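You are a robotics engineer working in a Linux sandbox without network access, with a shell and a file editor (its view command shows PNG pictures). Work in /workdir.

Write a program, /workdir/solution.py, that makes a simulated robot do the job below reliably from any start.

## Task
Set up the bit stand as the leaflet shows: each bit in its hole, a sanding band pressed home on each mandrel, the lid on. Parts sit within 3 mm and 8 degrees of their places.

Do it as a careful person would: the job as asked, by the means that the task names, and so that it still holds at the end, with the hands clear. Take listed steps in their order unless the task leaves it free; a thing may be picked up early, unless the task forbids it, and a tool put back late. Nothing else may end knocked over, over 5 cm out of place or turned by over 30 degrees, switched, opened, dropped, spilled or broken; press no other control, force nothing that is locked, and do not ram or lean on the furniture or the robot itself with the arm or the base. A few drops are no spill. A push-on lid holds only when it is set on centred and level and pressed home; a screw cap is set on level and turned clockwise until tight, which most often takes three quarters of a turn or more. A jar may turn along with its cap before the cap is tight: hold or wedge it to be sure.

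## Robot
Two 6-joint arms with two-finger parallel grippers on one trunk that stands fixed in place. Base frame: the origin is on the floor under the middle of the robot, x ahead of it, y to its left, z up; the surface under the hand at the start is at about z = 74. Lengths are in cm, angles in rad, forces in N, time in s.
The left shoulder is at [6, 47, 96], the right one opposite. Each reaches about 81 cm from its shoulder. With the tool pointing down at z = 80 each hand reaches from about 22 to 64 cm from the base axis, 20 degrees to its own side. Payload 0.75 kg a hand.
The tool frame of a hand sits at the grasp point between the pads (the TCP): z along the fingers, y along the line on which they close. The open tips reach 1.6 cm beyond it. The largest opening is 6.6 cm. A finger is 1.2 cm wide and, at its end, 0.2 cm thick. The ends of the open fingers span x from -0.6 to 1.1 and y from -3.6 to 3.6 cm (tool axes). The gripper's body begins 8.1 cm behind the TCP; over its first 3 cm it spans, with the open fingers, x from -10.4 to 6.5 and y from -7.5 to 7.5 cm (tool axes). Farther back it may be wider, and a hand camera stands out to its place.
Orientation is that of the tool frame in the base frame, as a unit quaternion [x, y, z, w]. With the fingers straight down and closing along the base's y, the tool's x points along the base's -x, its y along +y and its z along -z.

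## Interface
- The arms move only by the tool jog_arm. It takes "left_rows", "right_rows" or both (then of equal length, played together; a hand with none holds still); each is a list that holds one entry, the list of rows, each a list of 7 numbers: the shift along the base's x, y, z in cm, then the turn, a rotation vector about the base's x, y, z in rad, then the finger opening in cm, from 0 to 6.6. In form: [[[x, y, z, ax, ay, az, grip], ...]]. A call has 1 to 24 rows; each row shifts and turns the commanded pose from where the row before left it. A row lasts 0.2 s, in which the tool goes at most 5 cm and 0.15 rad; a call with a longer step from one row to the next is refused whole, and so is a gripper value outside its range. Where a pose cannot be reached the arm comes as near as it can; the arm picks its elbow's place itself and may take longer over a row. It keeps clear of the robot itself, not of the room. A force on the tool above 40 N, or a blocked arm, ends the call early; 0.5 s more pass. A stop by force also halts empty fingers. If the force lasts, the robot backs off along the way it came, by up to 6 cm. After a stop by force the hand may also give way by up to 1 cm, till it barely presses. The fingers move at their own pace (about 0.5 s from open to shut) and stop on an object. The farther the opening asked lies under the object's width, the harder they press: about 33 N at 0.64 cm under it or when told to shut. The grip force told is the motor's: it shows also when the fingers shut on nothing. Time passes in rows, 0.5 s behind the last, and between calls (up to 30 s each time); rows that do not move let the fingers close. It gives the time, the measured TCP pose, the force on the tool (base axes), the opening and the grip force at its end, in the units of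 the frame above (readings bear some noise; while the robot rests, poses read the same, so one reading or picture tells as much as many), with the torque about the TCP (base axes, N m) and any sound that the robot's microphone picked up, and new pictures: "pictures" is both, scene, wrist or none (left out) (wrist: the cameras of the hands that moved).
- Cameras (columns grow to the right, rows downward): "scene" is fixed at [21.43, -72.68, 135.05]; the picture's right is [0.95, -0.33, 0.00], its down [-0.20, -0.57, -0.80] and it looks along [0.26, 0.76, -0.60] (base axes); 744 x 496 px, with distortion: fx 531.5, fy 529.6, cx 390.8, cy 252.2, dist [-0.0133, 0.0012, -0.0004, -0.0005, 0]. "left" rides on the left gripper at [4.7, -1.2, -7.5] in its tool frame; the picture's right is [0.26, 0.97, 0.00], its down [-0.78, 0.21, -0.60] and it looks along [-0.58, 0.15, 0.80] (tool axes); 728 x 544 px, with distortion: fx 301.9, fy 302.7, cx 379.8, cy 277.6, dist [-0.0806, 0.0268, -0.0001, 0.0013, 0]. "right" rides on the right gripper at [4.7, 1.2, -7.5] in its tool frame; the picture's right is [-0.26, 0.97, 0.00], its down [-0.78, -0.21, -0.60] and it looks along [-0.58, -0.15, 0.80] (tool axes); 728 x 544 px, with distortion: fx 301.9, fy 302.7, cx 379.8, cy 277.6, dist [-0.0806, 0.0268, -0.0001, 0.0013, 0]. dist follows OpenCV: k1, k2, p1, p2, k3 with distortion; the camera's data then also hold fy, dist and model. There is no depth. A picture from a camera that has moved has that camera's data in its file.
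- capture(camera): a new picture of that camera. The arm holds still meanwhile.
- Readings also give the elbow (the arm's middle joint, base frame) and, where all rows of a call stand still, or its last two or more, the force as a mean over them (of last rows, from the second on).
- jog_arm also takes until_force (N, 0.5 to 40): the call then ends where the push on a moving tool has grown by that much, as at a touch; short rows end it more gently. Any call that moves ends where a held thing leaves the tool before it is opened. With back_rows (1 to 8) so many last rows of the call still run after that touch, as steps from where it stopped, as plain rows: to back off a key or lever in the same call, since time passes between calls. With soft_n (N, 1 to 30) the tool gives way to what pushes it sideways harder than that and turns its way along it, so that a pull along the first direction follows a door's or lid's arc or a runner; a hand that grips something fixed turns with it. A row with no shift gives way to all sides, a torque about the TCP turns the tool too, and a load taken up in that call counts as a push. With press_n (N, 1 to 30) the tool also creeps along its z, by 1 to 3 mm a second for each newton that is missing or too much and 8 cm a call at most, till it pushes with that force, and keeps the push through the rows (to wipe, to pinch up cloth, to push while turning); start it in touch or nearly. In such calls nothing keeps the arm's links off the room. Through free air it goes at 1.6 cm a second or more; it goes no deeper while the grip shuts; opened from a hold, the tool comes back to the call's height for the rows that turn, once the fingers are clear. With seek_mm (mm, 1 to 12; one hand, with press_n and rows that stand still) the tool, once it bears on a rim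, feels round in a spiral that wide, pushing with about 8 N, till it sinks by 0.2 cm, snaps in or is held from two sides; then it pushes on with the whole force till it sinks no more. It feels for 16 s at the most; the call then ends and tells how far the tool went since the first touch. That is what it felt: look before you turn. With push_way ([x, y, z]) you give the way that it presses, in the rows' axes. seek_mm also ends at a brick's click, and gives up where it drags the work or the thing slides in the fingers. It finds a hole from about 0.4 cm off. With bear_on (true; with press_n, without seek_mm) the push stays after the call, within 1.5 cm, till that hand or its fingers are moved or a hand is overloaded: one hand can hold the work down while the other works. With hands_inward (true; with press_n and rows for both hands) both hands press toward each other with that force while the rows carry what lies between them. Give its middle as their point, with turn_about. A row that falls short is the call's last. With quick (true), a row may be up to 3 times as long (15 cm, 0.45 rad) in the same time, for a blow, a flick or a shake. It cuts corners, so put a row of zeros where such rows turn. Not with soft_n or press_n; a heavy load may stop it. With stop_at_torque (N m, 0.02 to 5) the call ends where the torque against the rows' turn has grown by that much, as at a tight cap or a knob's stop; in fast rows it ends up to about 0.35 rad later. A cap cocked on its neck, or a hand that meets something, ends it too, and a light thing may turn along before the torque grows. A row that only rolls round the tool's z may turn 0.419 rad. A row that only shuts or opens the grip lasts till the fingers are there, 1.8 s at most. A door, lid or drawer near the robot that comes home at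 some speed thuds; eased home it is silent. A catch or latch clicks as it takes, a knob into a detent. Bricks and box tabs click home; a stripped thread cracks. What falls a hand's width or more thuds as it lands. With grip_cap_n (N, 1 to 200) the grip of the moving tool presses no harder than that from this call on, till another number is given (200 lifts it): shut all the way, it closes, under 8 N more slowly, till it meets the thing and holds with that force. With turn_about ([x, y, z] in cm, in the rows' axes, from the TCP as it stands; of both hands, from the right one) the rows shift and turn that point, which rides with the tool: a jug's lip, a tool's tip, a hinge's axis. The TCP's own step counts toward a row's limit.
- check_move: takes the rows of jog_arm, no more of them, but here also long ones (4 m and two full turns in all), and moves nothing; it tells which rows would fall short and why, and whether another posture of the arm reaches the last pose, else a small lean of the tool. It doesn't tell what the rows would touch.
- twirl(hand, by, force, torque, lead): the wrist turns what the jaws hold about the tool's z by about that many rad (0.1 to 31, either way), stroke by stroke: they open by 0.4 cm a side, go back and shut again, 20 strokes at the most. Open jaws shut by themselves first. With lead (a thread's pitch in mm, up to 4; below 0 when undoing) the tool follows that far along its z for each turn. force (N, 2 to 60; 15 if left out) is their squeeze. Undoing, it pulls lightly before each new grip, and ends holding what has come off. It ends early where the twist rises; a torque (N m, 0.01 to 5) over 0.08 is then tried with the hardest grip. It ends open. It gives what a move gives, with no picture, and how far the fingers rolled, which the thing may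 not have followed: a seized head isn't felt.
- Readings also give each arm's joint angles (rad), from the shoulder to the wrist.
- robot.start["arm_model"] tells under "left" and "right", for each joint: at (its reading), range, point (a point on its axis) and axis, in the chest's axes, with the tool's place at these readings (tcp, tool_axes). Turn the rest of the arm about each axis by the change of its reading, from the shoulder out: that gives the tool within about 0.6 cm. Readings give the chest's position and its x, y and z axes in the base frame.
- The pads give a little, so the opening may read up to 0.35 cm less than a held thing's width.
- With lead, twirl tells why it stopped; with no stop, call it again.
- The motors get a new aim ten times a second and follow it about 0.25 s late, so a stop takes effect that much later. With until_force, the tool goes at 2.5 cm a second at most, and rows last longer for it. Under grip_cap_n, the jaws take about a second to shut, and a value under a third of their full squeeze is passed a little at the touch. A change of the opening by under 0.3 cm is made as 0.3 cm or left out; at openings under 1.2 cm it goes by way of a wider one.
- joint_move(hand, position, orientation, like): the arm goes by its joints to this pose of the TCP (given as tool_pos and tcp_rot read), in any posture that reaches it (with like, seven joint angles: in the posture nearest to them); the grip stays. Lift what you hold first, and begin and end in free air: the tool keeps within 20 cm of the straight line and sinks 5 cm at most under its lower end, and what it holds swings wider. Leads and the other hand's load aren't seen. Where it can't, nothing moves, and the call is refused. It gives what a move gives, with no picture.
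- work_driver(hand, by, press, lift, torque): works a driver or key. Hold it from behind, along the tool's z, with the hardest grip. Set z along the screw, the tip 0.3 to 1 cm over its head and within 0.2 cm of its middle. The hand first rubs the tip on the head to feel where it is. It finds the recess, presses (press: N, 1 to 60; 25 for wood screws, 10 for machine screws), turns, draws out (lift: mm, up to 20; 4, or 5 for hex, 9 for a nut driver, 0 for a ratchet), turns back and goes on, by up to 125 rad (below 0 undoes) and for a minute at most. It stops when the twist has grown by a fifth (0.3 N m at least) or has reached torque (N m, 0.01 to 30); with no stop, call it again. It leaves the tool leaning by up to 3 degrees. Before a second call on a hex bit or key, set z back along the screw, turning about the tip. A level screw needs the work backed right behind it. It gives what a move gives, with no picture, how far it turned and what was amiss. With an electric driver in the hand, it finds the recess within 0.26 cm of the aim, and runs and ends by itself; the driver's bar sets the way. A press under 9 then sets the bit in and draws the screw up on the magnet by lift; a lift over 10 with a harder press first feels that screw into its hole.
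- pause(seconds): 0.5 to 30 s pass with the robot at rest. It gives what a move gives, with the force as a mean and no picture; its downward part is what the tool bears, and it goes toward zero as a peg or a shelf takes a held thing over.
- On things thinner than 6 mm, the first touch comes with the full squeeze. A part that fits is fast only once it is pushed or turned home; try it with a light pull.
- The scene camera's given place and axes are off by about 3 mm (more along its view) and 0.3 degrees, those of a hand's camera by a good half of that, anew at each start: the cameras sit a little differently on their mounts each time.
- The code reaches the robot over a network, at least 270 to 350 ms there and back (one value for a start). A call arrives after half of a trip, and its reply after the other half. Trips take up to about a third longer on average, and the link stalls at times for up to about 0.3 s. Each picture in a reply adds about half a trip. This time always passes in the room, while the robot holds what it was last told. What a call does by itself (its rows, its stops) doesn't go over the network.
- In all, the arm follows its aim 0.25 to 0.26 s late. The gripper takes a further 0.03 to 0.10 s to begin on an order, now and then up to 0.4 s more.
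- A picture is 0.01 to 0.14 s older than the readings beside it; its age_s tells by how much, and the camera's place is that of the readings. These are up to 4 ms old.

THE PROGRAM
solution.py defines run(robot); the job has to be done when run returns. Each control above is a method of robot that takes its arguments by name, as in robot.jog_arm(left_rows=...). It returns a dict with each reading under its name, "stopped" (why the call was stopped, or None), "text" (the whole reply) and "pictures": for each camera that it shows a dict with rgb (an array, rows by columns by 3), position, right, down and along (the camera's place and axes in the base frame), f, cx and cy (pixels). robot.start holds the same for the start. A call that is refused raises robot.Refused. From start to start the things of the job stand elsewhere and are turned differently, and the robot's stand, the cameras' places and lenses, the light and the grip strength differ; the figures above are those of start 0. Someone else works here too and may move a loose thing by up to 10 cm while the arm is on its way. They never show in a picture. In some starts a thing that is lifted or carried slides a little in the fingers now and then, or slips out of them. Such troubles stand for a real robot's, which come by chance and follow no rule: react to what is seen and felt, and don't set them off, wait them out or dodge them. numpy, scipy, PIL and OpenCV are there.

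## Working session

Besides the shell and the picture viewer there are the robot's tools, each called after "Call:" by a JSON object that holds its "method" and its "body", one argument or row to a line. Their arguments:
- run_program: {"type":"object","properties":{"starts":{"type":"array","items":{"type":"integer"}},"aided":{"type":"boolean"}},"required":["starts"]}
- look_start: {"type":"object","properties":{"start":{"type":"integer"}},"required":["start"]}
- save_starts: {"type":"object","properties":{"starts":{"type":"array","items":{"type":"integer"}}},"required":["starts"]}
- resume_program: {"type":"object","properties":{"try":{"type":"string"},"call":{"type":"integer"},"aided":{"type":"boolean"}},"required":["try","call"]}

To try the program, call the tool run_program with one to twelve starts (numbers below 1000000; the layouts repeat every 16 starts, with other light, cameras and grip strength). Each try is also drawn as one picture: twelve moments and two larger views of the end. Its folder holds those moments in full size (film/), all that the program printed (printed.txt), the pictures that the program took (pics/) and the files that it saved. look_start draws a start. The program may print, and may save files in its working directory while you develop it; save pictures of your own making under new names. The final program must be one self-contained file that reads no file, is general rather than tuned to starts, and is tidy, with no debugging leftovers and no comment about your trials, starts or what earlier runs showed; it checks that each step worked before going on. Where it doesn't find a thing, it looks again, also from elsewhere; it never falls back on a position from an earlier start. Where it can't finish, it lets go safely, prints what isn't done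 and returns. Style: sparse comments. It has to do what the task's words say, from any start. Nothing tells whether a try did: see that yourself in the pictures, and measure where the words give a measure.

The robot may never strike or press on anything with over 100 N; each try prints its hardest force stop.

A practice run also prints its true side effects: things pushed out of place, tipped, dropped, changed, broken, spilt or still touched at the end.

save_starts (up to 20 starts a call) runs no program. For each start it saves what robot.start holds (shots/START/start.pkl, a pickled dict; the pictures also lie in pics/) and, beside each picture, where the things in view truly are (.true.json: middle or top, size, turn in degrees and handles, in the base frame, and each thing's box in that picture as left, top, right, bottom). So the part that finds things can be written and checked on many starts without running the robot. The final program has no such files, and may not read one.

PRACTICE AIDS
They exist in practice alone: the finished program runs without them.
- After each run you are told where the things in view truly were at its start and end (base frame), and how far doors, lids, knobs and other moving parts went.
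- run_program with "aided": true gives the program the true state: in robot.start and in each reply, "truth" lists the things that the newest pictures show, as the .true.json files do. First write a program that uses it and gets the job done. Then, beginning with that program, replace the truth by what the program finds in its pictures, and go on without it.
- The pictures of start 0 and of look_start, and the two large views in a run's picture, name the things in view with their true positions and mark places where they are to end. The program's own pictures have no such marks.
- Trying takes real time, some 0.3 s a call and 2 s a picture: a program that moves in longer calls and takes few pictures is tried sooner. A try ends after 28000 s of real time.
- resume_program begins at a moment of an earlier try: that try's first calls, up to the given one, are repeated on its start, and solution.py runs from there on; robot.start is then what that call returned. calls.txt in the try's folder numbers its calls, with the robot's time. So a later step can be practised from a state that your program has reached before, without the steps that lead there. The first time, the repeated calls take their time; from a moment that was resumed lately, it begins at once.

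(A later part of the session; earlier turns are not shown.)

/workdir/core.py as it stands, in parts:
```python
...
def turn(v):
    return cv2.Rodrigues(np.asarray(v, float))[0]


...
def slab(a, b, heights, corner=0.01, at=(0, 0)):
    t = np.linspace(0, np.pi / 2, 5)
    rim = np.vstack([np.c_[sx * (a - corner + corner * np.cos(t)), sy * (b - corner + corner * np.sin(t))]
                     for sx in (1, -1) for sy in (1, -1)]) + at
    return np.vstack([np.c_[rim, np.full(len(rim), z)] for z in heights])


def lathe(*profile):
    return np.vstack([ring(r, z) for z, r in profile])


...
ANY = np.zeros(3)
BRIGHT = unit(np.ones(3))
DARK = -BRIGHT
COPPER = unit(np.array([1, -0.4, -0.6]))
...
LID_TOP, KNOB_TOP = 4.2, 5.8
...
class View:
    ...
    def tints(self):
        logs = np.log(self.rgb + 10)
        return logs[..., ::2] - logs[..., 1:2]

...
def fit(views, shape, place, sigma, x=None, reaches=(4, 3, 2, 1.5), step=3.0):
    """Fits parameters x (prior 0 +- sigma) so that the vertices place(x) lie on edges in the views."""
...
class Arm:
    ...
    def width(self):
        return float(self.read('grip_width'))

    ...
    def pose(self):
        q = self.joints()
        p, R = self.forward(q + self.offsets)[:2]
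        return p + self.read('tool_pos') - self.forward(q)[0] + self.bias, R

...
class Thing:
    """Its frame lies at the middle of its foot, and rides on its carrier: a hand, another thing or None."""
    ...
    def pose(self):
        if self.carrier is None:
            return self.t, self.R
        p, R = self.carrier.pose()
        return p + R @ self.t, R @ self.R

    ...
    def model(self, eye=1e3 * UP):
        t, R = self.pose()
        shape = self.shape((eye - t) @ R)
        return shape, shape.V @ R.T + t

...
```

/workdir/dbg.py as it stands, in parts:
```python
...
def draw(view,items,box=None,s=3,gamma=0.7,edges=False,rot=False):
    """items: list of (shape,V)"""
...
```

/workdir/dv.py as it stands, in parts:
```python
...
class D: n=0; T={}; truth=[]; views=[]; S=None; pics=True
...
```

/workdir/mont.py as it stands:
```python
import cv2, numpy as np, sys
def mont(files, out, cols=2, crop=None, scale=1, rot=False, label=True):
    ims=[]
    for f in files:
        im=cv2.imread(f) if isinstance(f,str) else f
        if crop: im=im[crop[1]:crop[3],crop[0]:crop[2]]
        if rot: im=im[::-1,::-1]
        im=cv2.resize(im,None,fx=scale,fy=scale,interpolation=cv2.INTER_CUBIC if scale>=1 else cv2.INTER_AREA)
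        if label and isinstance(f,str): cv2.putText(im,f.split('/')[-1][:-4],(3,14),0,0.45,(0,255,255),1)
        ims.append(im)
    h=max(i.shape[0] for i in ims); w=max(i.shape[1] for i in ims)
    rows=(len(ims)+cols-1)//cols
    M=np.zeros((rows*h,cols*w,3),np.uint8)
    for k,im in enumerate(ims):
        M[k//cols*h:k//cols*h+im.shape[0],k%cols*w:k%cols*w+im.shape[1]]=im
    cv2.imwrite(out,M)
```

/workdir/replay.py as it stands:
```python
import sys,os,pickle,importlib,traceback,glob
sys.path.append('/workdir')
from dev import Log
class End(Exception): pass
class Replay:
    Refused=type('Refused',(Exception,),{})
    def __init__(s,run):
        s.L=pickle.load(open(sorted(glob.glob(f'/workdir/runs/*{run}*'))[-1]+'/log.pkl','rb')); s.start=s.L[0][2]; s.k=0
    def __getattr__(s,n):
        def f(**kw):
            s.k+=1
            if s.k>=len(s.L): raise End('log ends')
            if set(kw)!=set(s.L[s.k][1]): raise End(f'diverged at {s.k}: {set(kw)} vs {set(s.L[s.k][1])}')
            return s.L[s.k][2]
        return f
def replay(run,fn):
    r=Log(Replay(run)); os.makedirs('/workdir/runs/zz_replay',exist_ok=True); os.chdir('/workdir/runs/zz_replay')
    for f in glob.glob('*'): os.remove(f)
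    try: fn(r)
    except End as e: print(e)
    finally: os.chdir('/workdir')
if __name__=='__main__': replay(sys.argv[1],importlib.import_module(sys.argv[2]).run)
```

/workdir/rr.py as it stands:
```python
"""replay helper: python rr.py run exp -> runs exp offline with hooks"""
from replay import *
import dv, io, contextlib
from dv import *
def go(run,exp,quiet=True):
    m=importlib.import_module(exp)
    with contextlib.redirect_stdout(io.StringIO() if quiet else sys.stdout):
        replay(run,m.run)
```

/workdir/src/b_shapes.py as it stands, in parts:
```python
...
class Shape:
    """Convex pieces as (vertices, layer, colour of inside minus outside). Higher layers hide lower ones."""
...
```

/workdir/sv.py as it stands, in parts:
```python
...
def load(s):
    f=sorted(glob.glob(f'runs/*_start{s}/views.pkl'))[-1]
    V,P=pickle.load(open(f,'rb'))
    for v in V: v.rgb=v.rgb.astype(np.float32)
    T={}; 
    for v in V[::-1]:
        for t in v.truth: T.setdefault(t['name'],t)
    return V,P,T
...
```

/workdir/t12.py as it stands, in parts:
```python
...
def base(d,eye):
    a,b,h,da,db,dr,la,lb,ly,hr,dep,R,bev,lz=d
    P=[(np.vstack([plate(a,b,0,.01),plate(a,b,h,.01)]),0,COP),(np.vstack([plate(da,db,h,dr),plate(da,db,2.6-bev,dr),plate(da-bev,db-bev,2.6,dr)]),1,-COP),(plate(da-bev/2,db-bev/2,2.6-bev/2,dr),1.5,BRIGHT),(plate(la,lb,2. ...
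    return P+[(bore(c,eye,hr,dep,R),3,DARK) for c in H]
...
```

View /workdir/v/a.png

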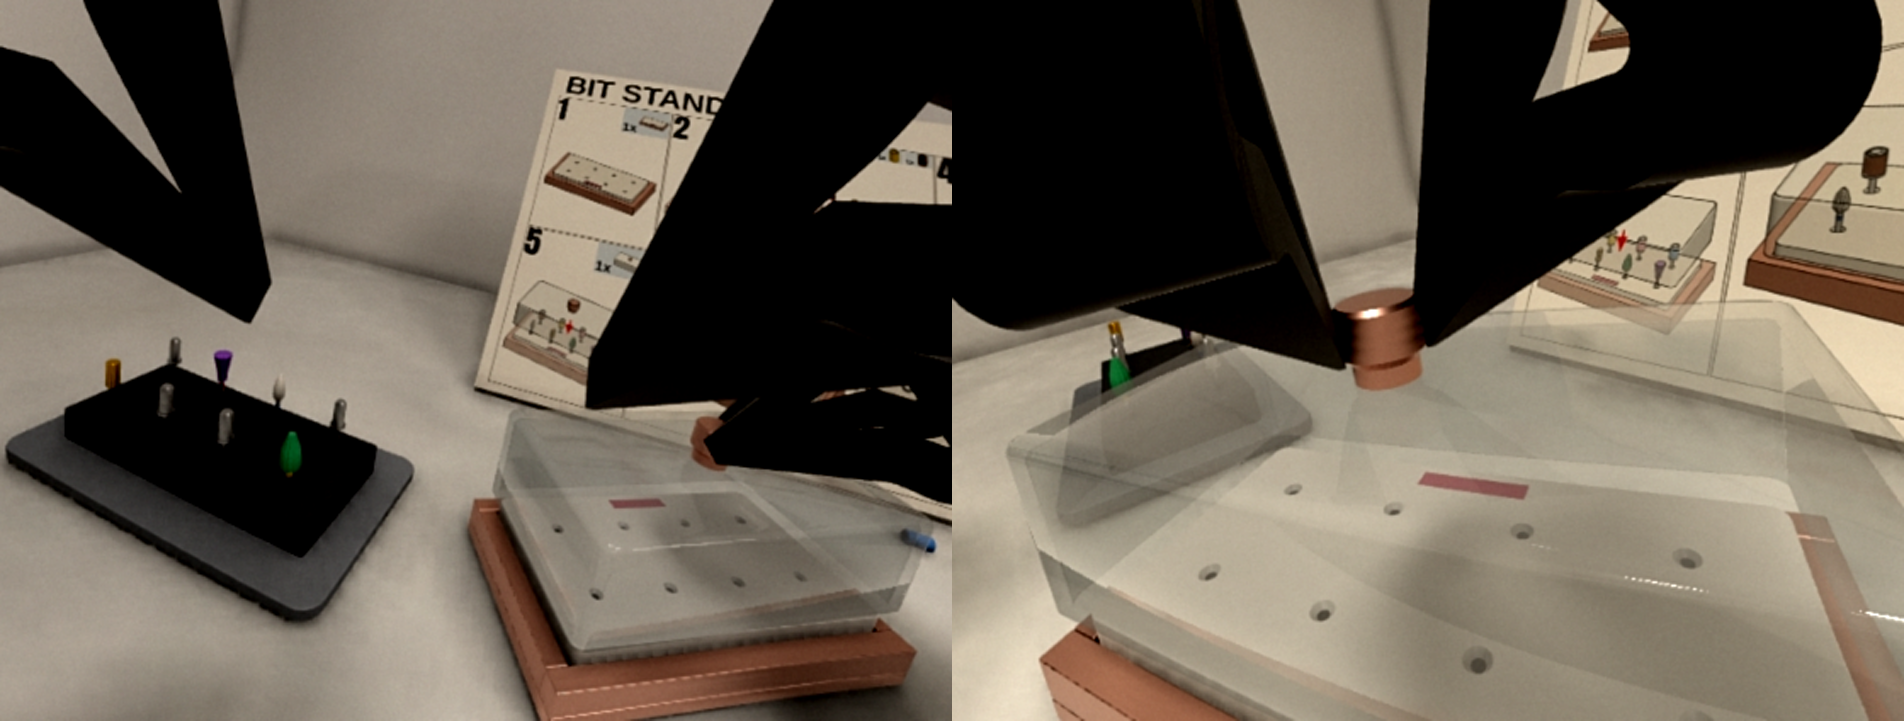

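```bash
cd /workdir && cat > t52.py <<'E'
from rr import *
import core
cases=[]
_d=dbg.draw
def d(v,items,*a,**k):
    if k.get('gamma')==1:
        S=D.S; arm=[a for a in S.arms if a.held][0]; w=copy.copy(v); w.arm=None
        cases.append((w,arm.held.t,arm.held.R,arm.pose(),S.base.pose(),arm.width()))
    return _d(v,items,*a,**k)
dbg.draw=d
go('044_start0','exp18')
pickle.dump(cases,open('v/lids.pkl','wb'))
E
python t52.py; cat > t53.py <<'E'
from dv import *
from mont import mont
C=pickle.load(open('v/lids.pkl','rb')); ims=[]
for v,t,R,(p,S),b,w in C[:2]+C[4:]:
    lid=Thing('lid',p+S@t,S@R)
    g=cv2.GaussianBlur(v.tints@np.float32([-1,-.6]),(0,0),1.0)
    a=np.uint8(np.clip(128+g*3000,0,255))[::-1,::-1]
    ims+= [dbg.draw(v,[lid.model(v.o)],None,1,gamma=1,rot=True),np.dstack([a]*3)]
mont(ims,'v/a.png',4,crop=(60,150,700,544),scale=0.75)
E
python t53.py
```

```text
(no output)
```

View /workdir/v/a.png

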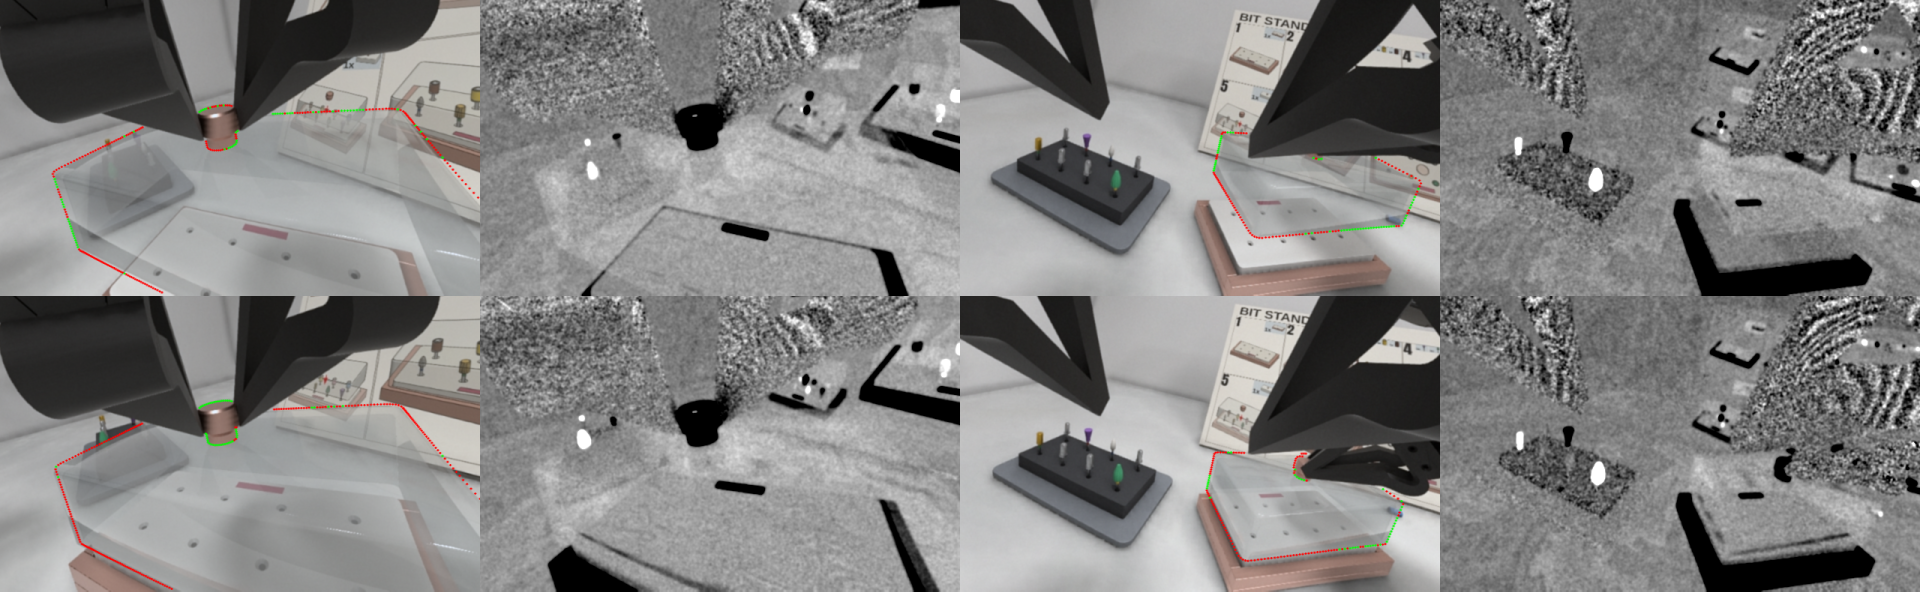

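```bash
cd /workdir && cat > t54.py <<'E'
from dv import *
from mont import mont
C=pickle.load(open('v/lids.pkl','rb')); ims=[]
def shape(a=7.55,b=4.15,c=.6,top=4.2,w=3*DARK,wt=None):
    neck, head = lathe((LID_TOP, 0.7), (4.8, 0.7)), lathe((4.8, 0.9), (KNOB_TOP - 0.1, 0.9), (KNOB_TOP, 0.81))
    P=[(slab(a,b,(0,top),c),0,w),(neck,2,3*COPPER),(head,2,3*COPPER)]
    if wt is not None: P.append((slab(a,b,[top],c),1,wt))
    return Shape(P)
rng=np.random.default_rng(0)
for name,sh in (('dark',shape()),('any',shape(w=ANY)),('any+top',shape(w=ANY,wt=ANY)),('dark+top',shape(wt=3*BRIGHT))):
  for k in (0,2,4):
    vs=[C[k][0],C[k+1][0]]; _,t,R,(p,S),b,w=C[k]; out=[]
    for trial in range(4):
        t0,R0=p+S@t,S@R; c=t0+R0@[0,0,5.15]; V=sh.V@R0.T+t0
        sig=np.array([.1,.1,.1,.03,.03,.04]); x0=rng.normal(size=6)*sig*[.5,.5,.5,.5,.5,.7]*(trial>0)
        x,s,cov,n=fit(vs,sh,lambda x:(V-c)@turn(x[3:]).T+c+x[:3],sig,x0,reaches=(16,12,8,6,4,3,2,1.5),step=3)
        out.append(np.r_[x[:3]*10,x[3:]*1e3,s*100])
        if trial==0 and k!=2 and name=='any+top': ims+=[dbg.draw(v,[(sh,(V-c)@turn(x[3:]).T+c+x[:3])],None,1.5,gamma=1,rot=True) for v in vs]
    print(name,k,*[np.round(o).astype(int) for o in out])
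mont(ims,'v/a.png',2,crop=(90,220,1092,816),scale=0.9)
E
python t54.py
```

```text
dark 0 [ 0  0  0 31 -1 13 64] [ 0  0  0 31 -1 13 63] [ 0  0  0 30 -1 13 63] [ 0  0  0 31 -1 13 63]
dark 2 [ 0  0  0 30  2 21 57] [ 0  0  0 30  2 21 57] [ 0  0  0 29  2 21 57] [ 0  0  0 30  2 21 57]
dark 4 [ 0 -1  0 20  3 18 48] [ 0 -1  0 21  3 18 48] [ 0 -1  0 20  3 18 48] [ 0 -1  0 20  3 18 48]
any 0 [ 1  0  0 26  4 13 60] [ 1  0  0 26  5 14 60] [ 1  0  0 26  6 14 60] [ 1  0  0 26  6 14 59]
any 2 [ 0  0  0 19 15 15 61] [ 0  0  0 20 14 15 62] [ 0  0  0 19 15 15 62] [ 0  0  0 19 15 15 62]
any 4 [ 0 -1  0 27 -8 -8 44] [-1  0 -1  0  0  9 55] [ 0 -1  0 23 14 10 54] [ 0 -1  0 22 14 10 55]
any+top 0 [  1   0  -1  18 -10   9  44] [  1   0  -1  18 -10   9  44] [  1   0  -1  18 -10   9  44] [  1   0  -1  18 -10   9  44]
any+top 2 [  0   1   0  20 -20  25  37] [  0   0   0  24 -21  24  37] [  0   1   0  20 -20  25  37] [  0   0   0  24 -21  24  37]
any+top 4 [  0   0   0  25 -24  30  33] [-1  0 -1  1 -2 11 46] [-1 -1  0 -3 -6 16 36] [  0   0   0  31 -27  32  34]
dark+top 0 [ 2  0 -1 32 -7 27 35] [ 2  0 -1 32 -8 27 35] [ 2  0 -1 32 -8 27 36] [ 1  0 -1 30 -8 25 34]
dark+top 2 [  0  -1   0  42 -17  27  42] [  0  -1   0  42 -17  27  42] [  0  -1   0  43 -17  27  42] [  0  -1   0  42 -18  27  43]
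dark+top 4 [-1 -1 -1  7 -4  4 38] [-1 -1 -1  9 -2  8 38] [-1 -1 -1  9 -2  7 39] [-1 -1 -1  8 -3  6 38]
```

View /workdir/v/a.png

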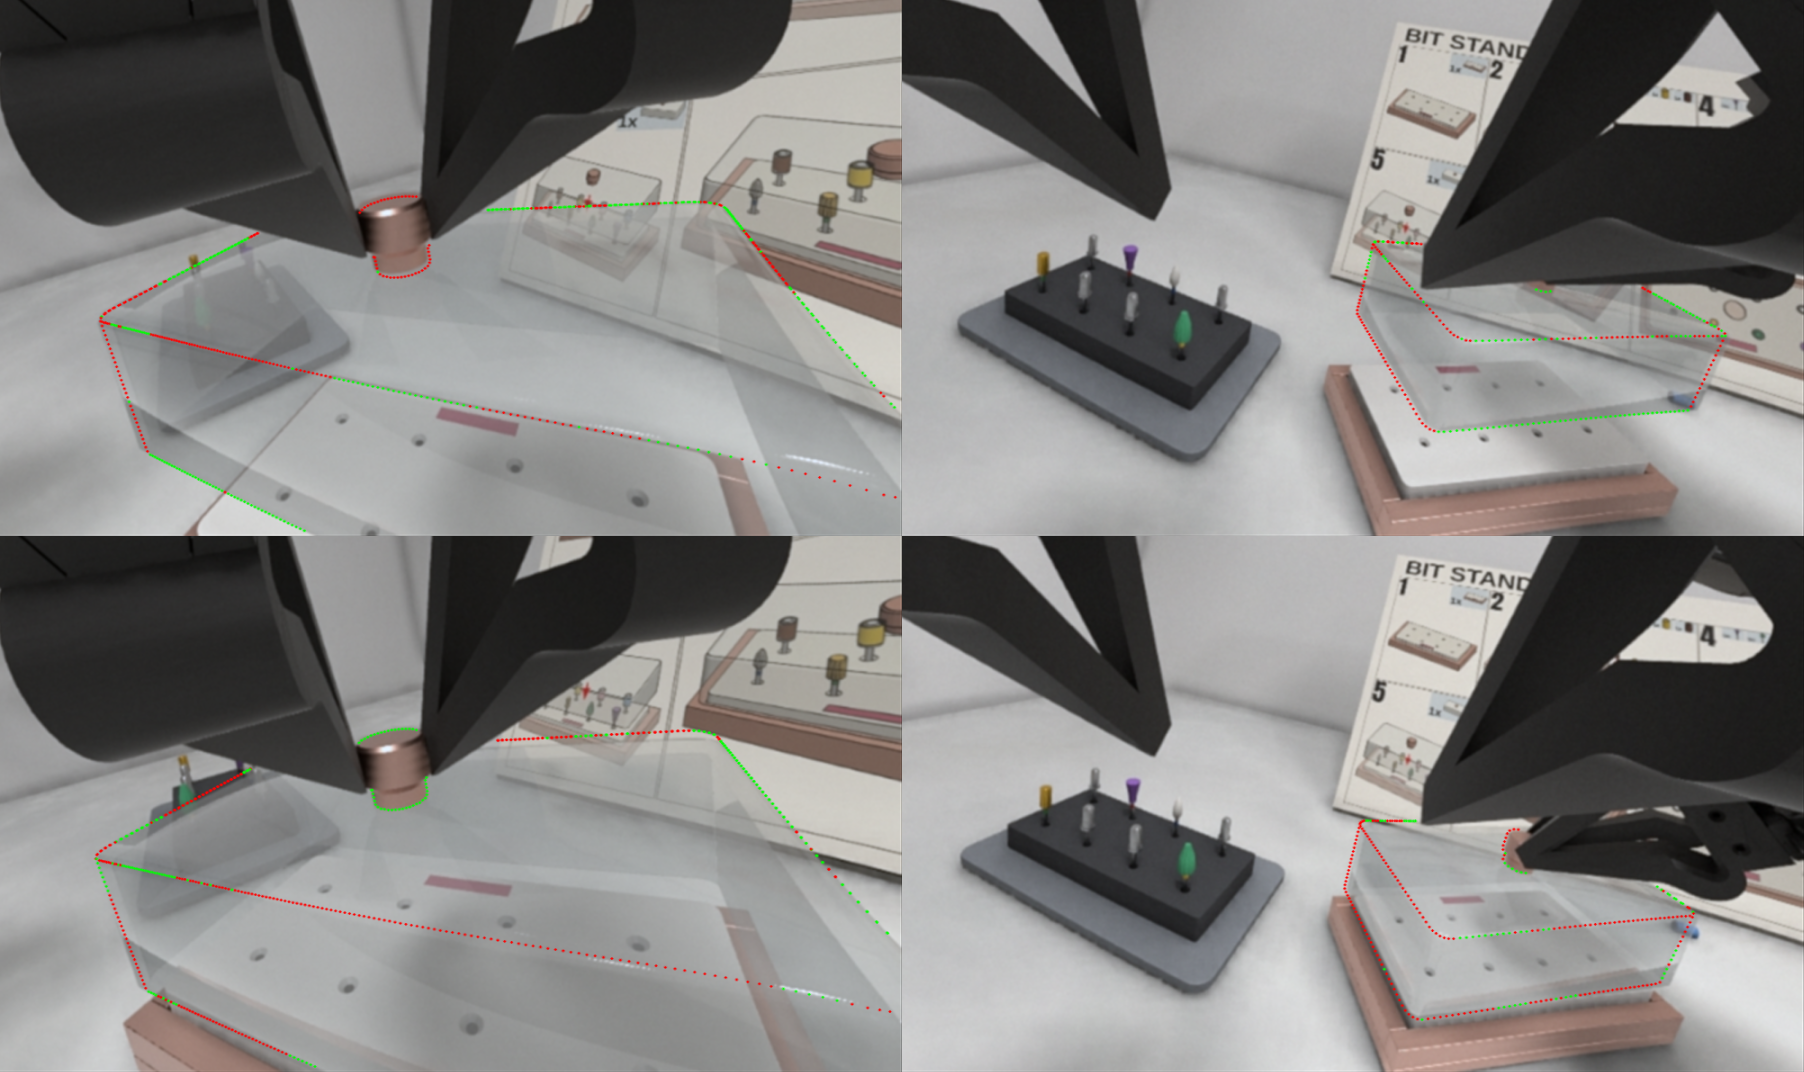

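```bash
cd /workdir && cat > t54.py <<'E'
from dv import *
from mont import mont
C=pickle.load(open('v/lids.pkl','rb')); ims=[]
def shape(d=np.zeros(6)):
    a,b,c,top,bev,foot=np.array([7.55,4.15,.5,4.2,.15,0])+d
    neck, head = lathe((top, 0.7), (4.8, 0.7)), lathe((4.8, 0.9), (KNOB_TOP - 0.1, 0.9), (KNOB_TOP, 0.81))
    return Shape([(np.vstack([slab(a,b,(foot,top-bev),c),slab(a-bev,b-bev,[top],max(c-bev,.02))]),0,3*DARK),(neck,2,3*COPPER),(head,2,3*COPPER)])
for k in (0,2,4):
    vs=[C[k][0],C[k+1][0]]; _,t,R,(p,S),b,w=C[k]; out=[]
    t0,R0=p+S@t,S@R; c=t0+R0@[0,0,5.15]
    sig=np.array([.1,.1,.1,.03,.03,.04,.1,.1,.3,.1,.1,.1])
    pl=lambda x:(shape(x[6:]).V@R0.T+t0-c)@turn(x[3:6]).T+c+x[:3]
    x,s,cov,n=fit(vs,shape(),pl,sig,reaches=(16,12,8,6,4,3,3,2,2,1.5),step=3)
    print(k,x[:3]*10,x[3:6]*1e3,x[6:],s,np.sqrt(np.diag(cov))[6:])
    if k!=2: ims+=[dbg.draw(v,[(shape(),pl(x))],None,1.5,gamma=1,rot=True) for v in vs]
mont(ims,'v/a.png',2,crop=(90,220,1092,816),scale=0.9)
E
python t54.py
```

```text
0 [ 0.32 -0.47  0.34] [ 2.74 -2.1   1.81] [-0.07 -0.11 -0.36  0.01  0.   -0.08] 0.8011864331798834 [0.02 0.02 0.08 0.01 0.04 0.03]
2 [0.06 0.16 0.29] [ 0.47  1.42 12.54] [ 0.02  0.05  0.17 -0.02  0.03  0.16] 0.7341718661511767 [0.02 0.02 0.06 0.01 0.03 0.03]
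4 [-0.45 -0.79  0.16] [ 4.67 -1.24 13.2 ] [ 0.06  0.03  0.21 -0.    0.08 -0.36] 0.5914421111515387 [0.02 0.02 0.08 0.01 0.03 0.04]
```

View /workdir/v/a.png

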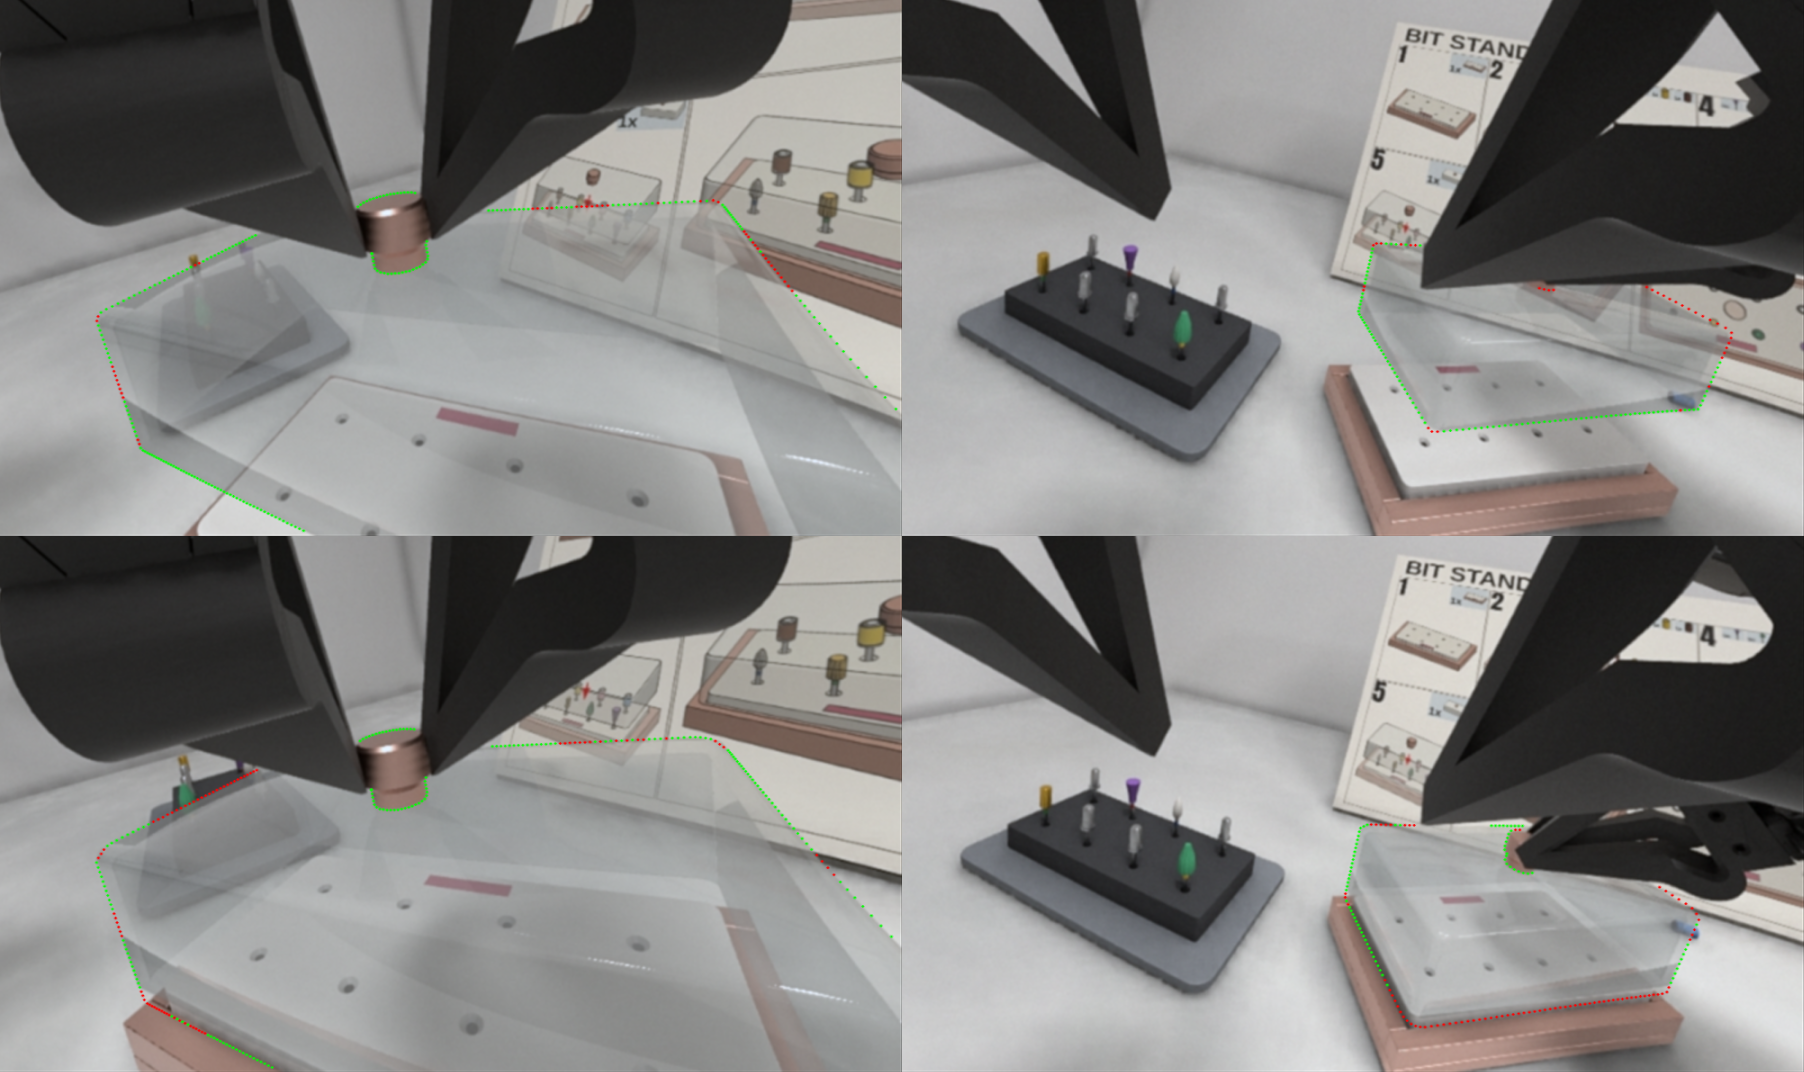

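```bash
cd /workdir && cat > t54.py <<'E'
from dv import *
from mont import mont
C=pickle.load(open('v/lids.pkl','rb')); ims=[]
def shape(d=np.zeros(6)):
    a,b,c,top,bev,foot=np.array([7.55,4.15,.5,4.2,.15,0])+d
    neck, head = lathe((top, 0.7), (4.8, 0.7)), lathe((4.8, 0.9), (KNOB_TOP - 0.1, 0.9), (KNOB_TOP, 0.81))
    return Shape([(np.vstack([slab(a,b,(foot,top-bev),c),slab(a-bev,b-bev,[top],max(c-bev,.02))]),0,3*DARK),(neck,2,3*COPPER),(head,2,3*COPPER)])
vs=[C[k][0] for k in (0,2,4)]
for v in vs: v.R,v.o=vs[0].R,vs[0].o
_,t,R,(p,S),b,w=C[0]
t0,R0=p+S@t,S@R; c=t0+R0@[0,0,5.15]
for sg in ([.001,.001,.3,.1,.1,.001],[.05,.05,.3,.1,.1,.05]):
  for use in (vs,vs[:2],vs+[C[1][0]]):
    sig=np.array([.1,.1,.1,.03,.03,.04]+sg)
    pl=lambda x:(shape(x[6:]).V@R0.T+t0-c)@turn(x[3:6]).T+c+x[:3]
    x,s,cov,n=fit(use,shape(),pl,sig,reaches=(16,12,8,6,4,3,3,2,2,1.5),step=3)
    print(x[:3]*10,x[3:6]*1e3,x[6:],s,np.sqrt(np.diag(cov))[6:])
v=copy.copy(vs[0]); v.rgb=np.clip((np.mean([u.rgb for u in vs],0)-100)*2.4,0,255)
a=dbg.draw(v,[(shape(),pl(x))],(540,100,728,270),5,gamma=1,rot=True); v.hidden=np.ones_like(v.hidden)
mont([a,dbg.draw(v,[(shape(),pl(x))],(540,100,728,270),5,gamma=1,rot=True)],'v/a.png',2)
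E
python t54.py
```

```text
[0.85 0.59 0.09] [-1.87  2.42  7.3 ] [ 0.   -0.   -0.16 -0.02 -0.02  0.  ] 0.668137788159132 [0.   0.   0.02 0.01 0.02 0.  ]
[0.78 0.48 0.12] [-1.    0.93  1.63] [ 0.   -0.   -0.24 -0.02 -0.01  0.  ] 0.7134007773629445 [0.   0.   0.03 0.01 0.02 0.  ]
[0.74 0.23 0.19] [0.83 0.81 5.27] [-0.   -0.   -0.16 -0.01  0.03  0.  ] 0.6229413091473813 [0.   0.   0.02 0.01 0.01 0.  ]
[0.61 0.2  0.17] [-0.16  0.86  8.65] [-0.   -0.02 -0.11 -0.01  0.03  0.03] 0.658781613370397 [0.03 0.03 0.06 0.01 0.02 0.04]
[0.62 0.23 0.16] [ 0.02 -0.16  2.38] [-0.   -0.01 -0.2  -0.01  0.02  0.02] 0.7073166433894692 [0.03 0.03 0.07 0.01 0.03 0.04]
[ 0.39 -0.19  0.27] [0.18 0.02 6.9 ] [-0.04 -0.06 -0.22  0.    0.03  0.  ] 0.6594149822610155 [0.01 0.02 0.05 0.01 0.02 0.02]
```

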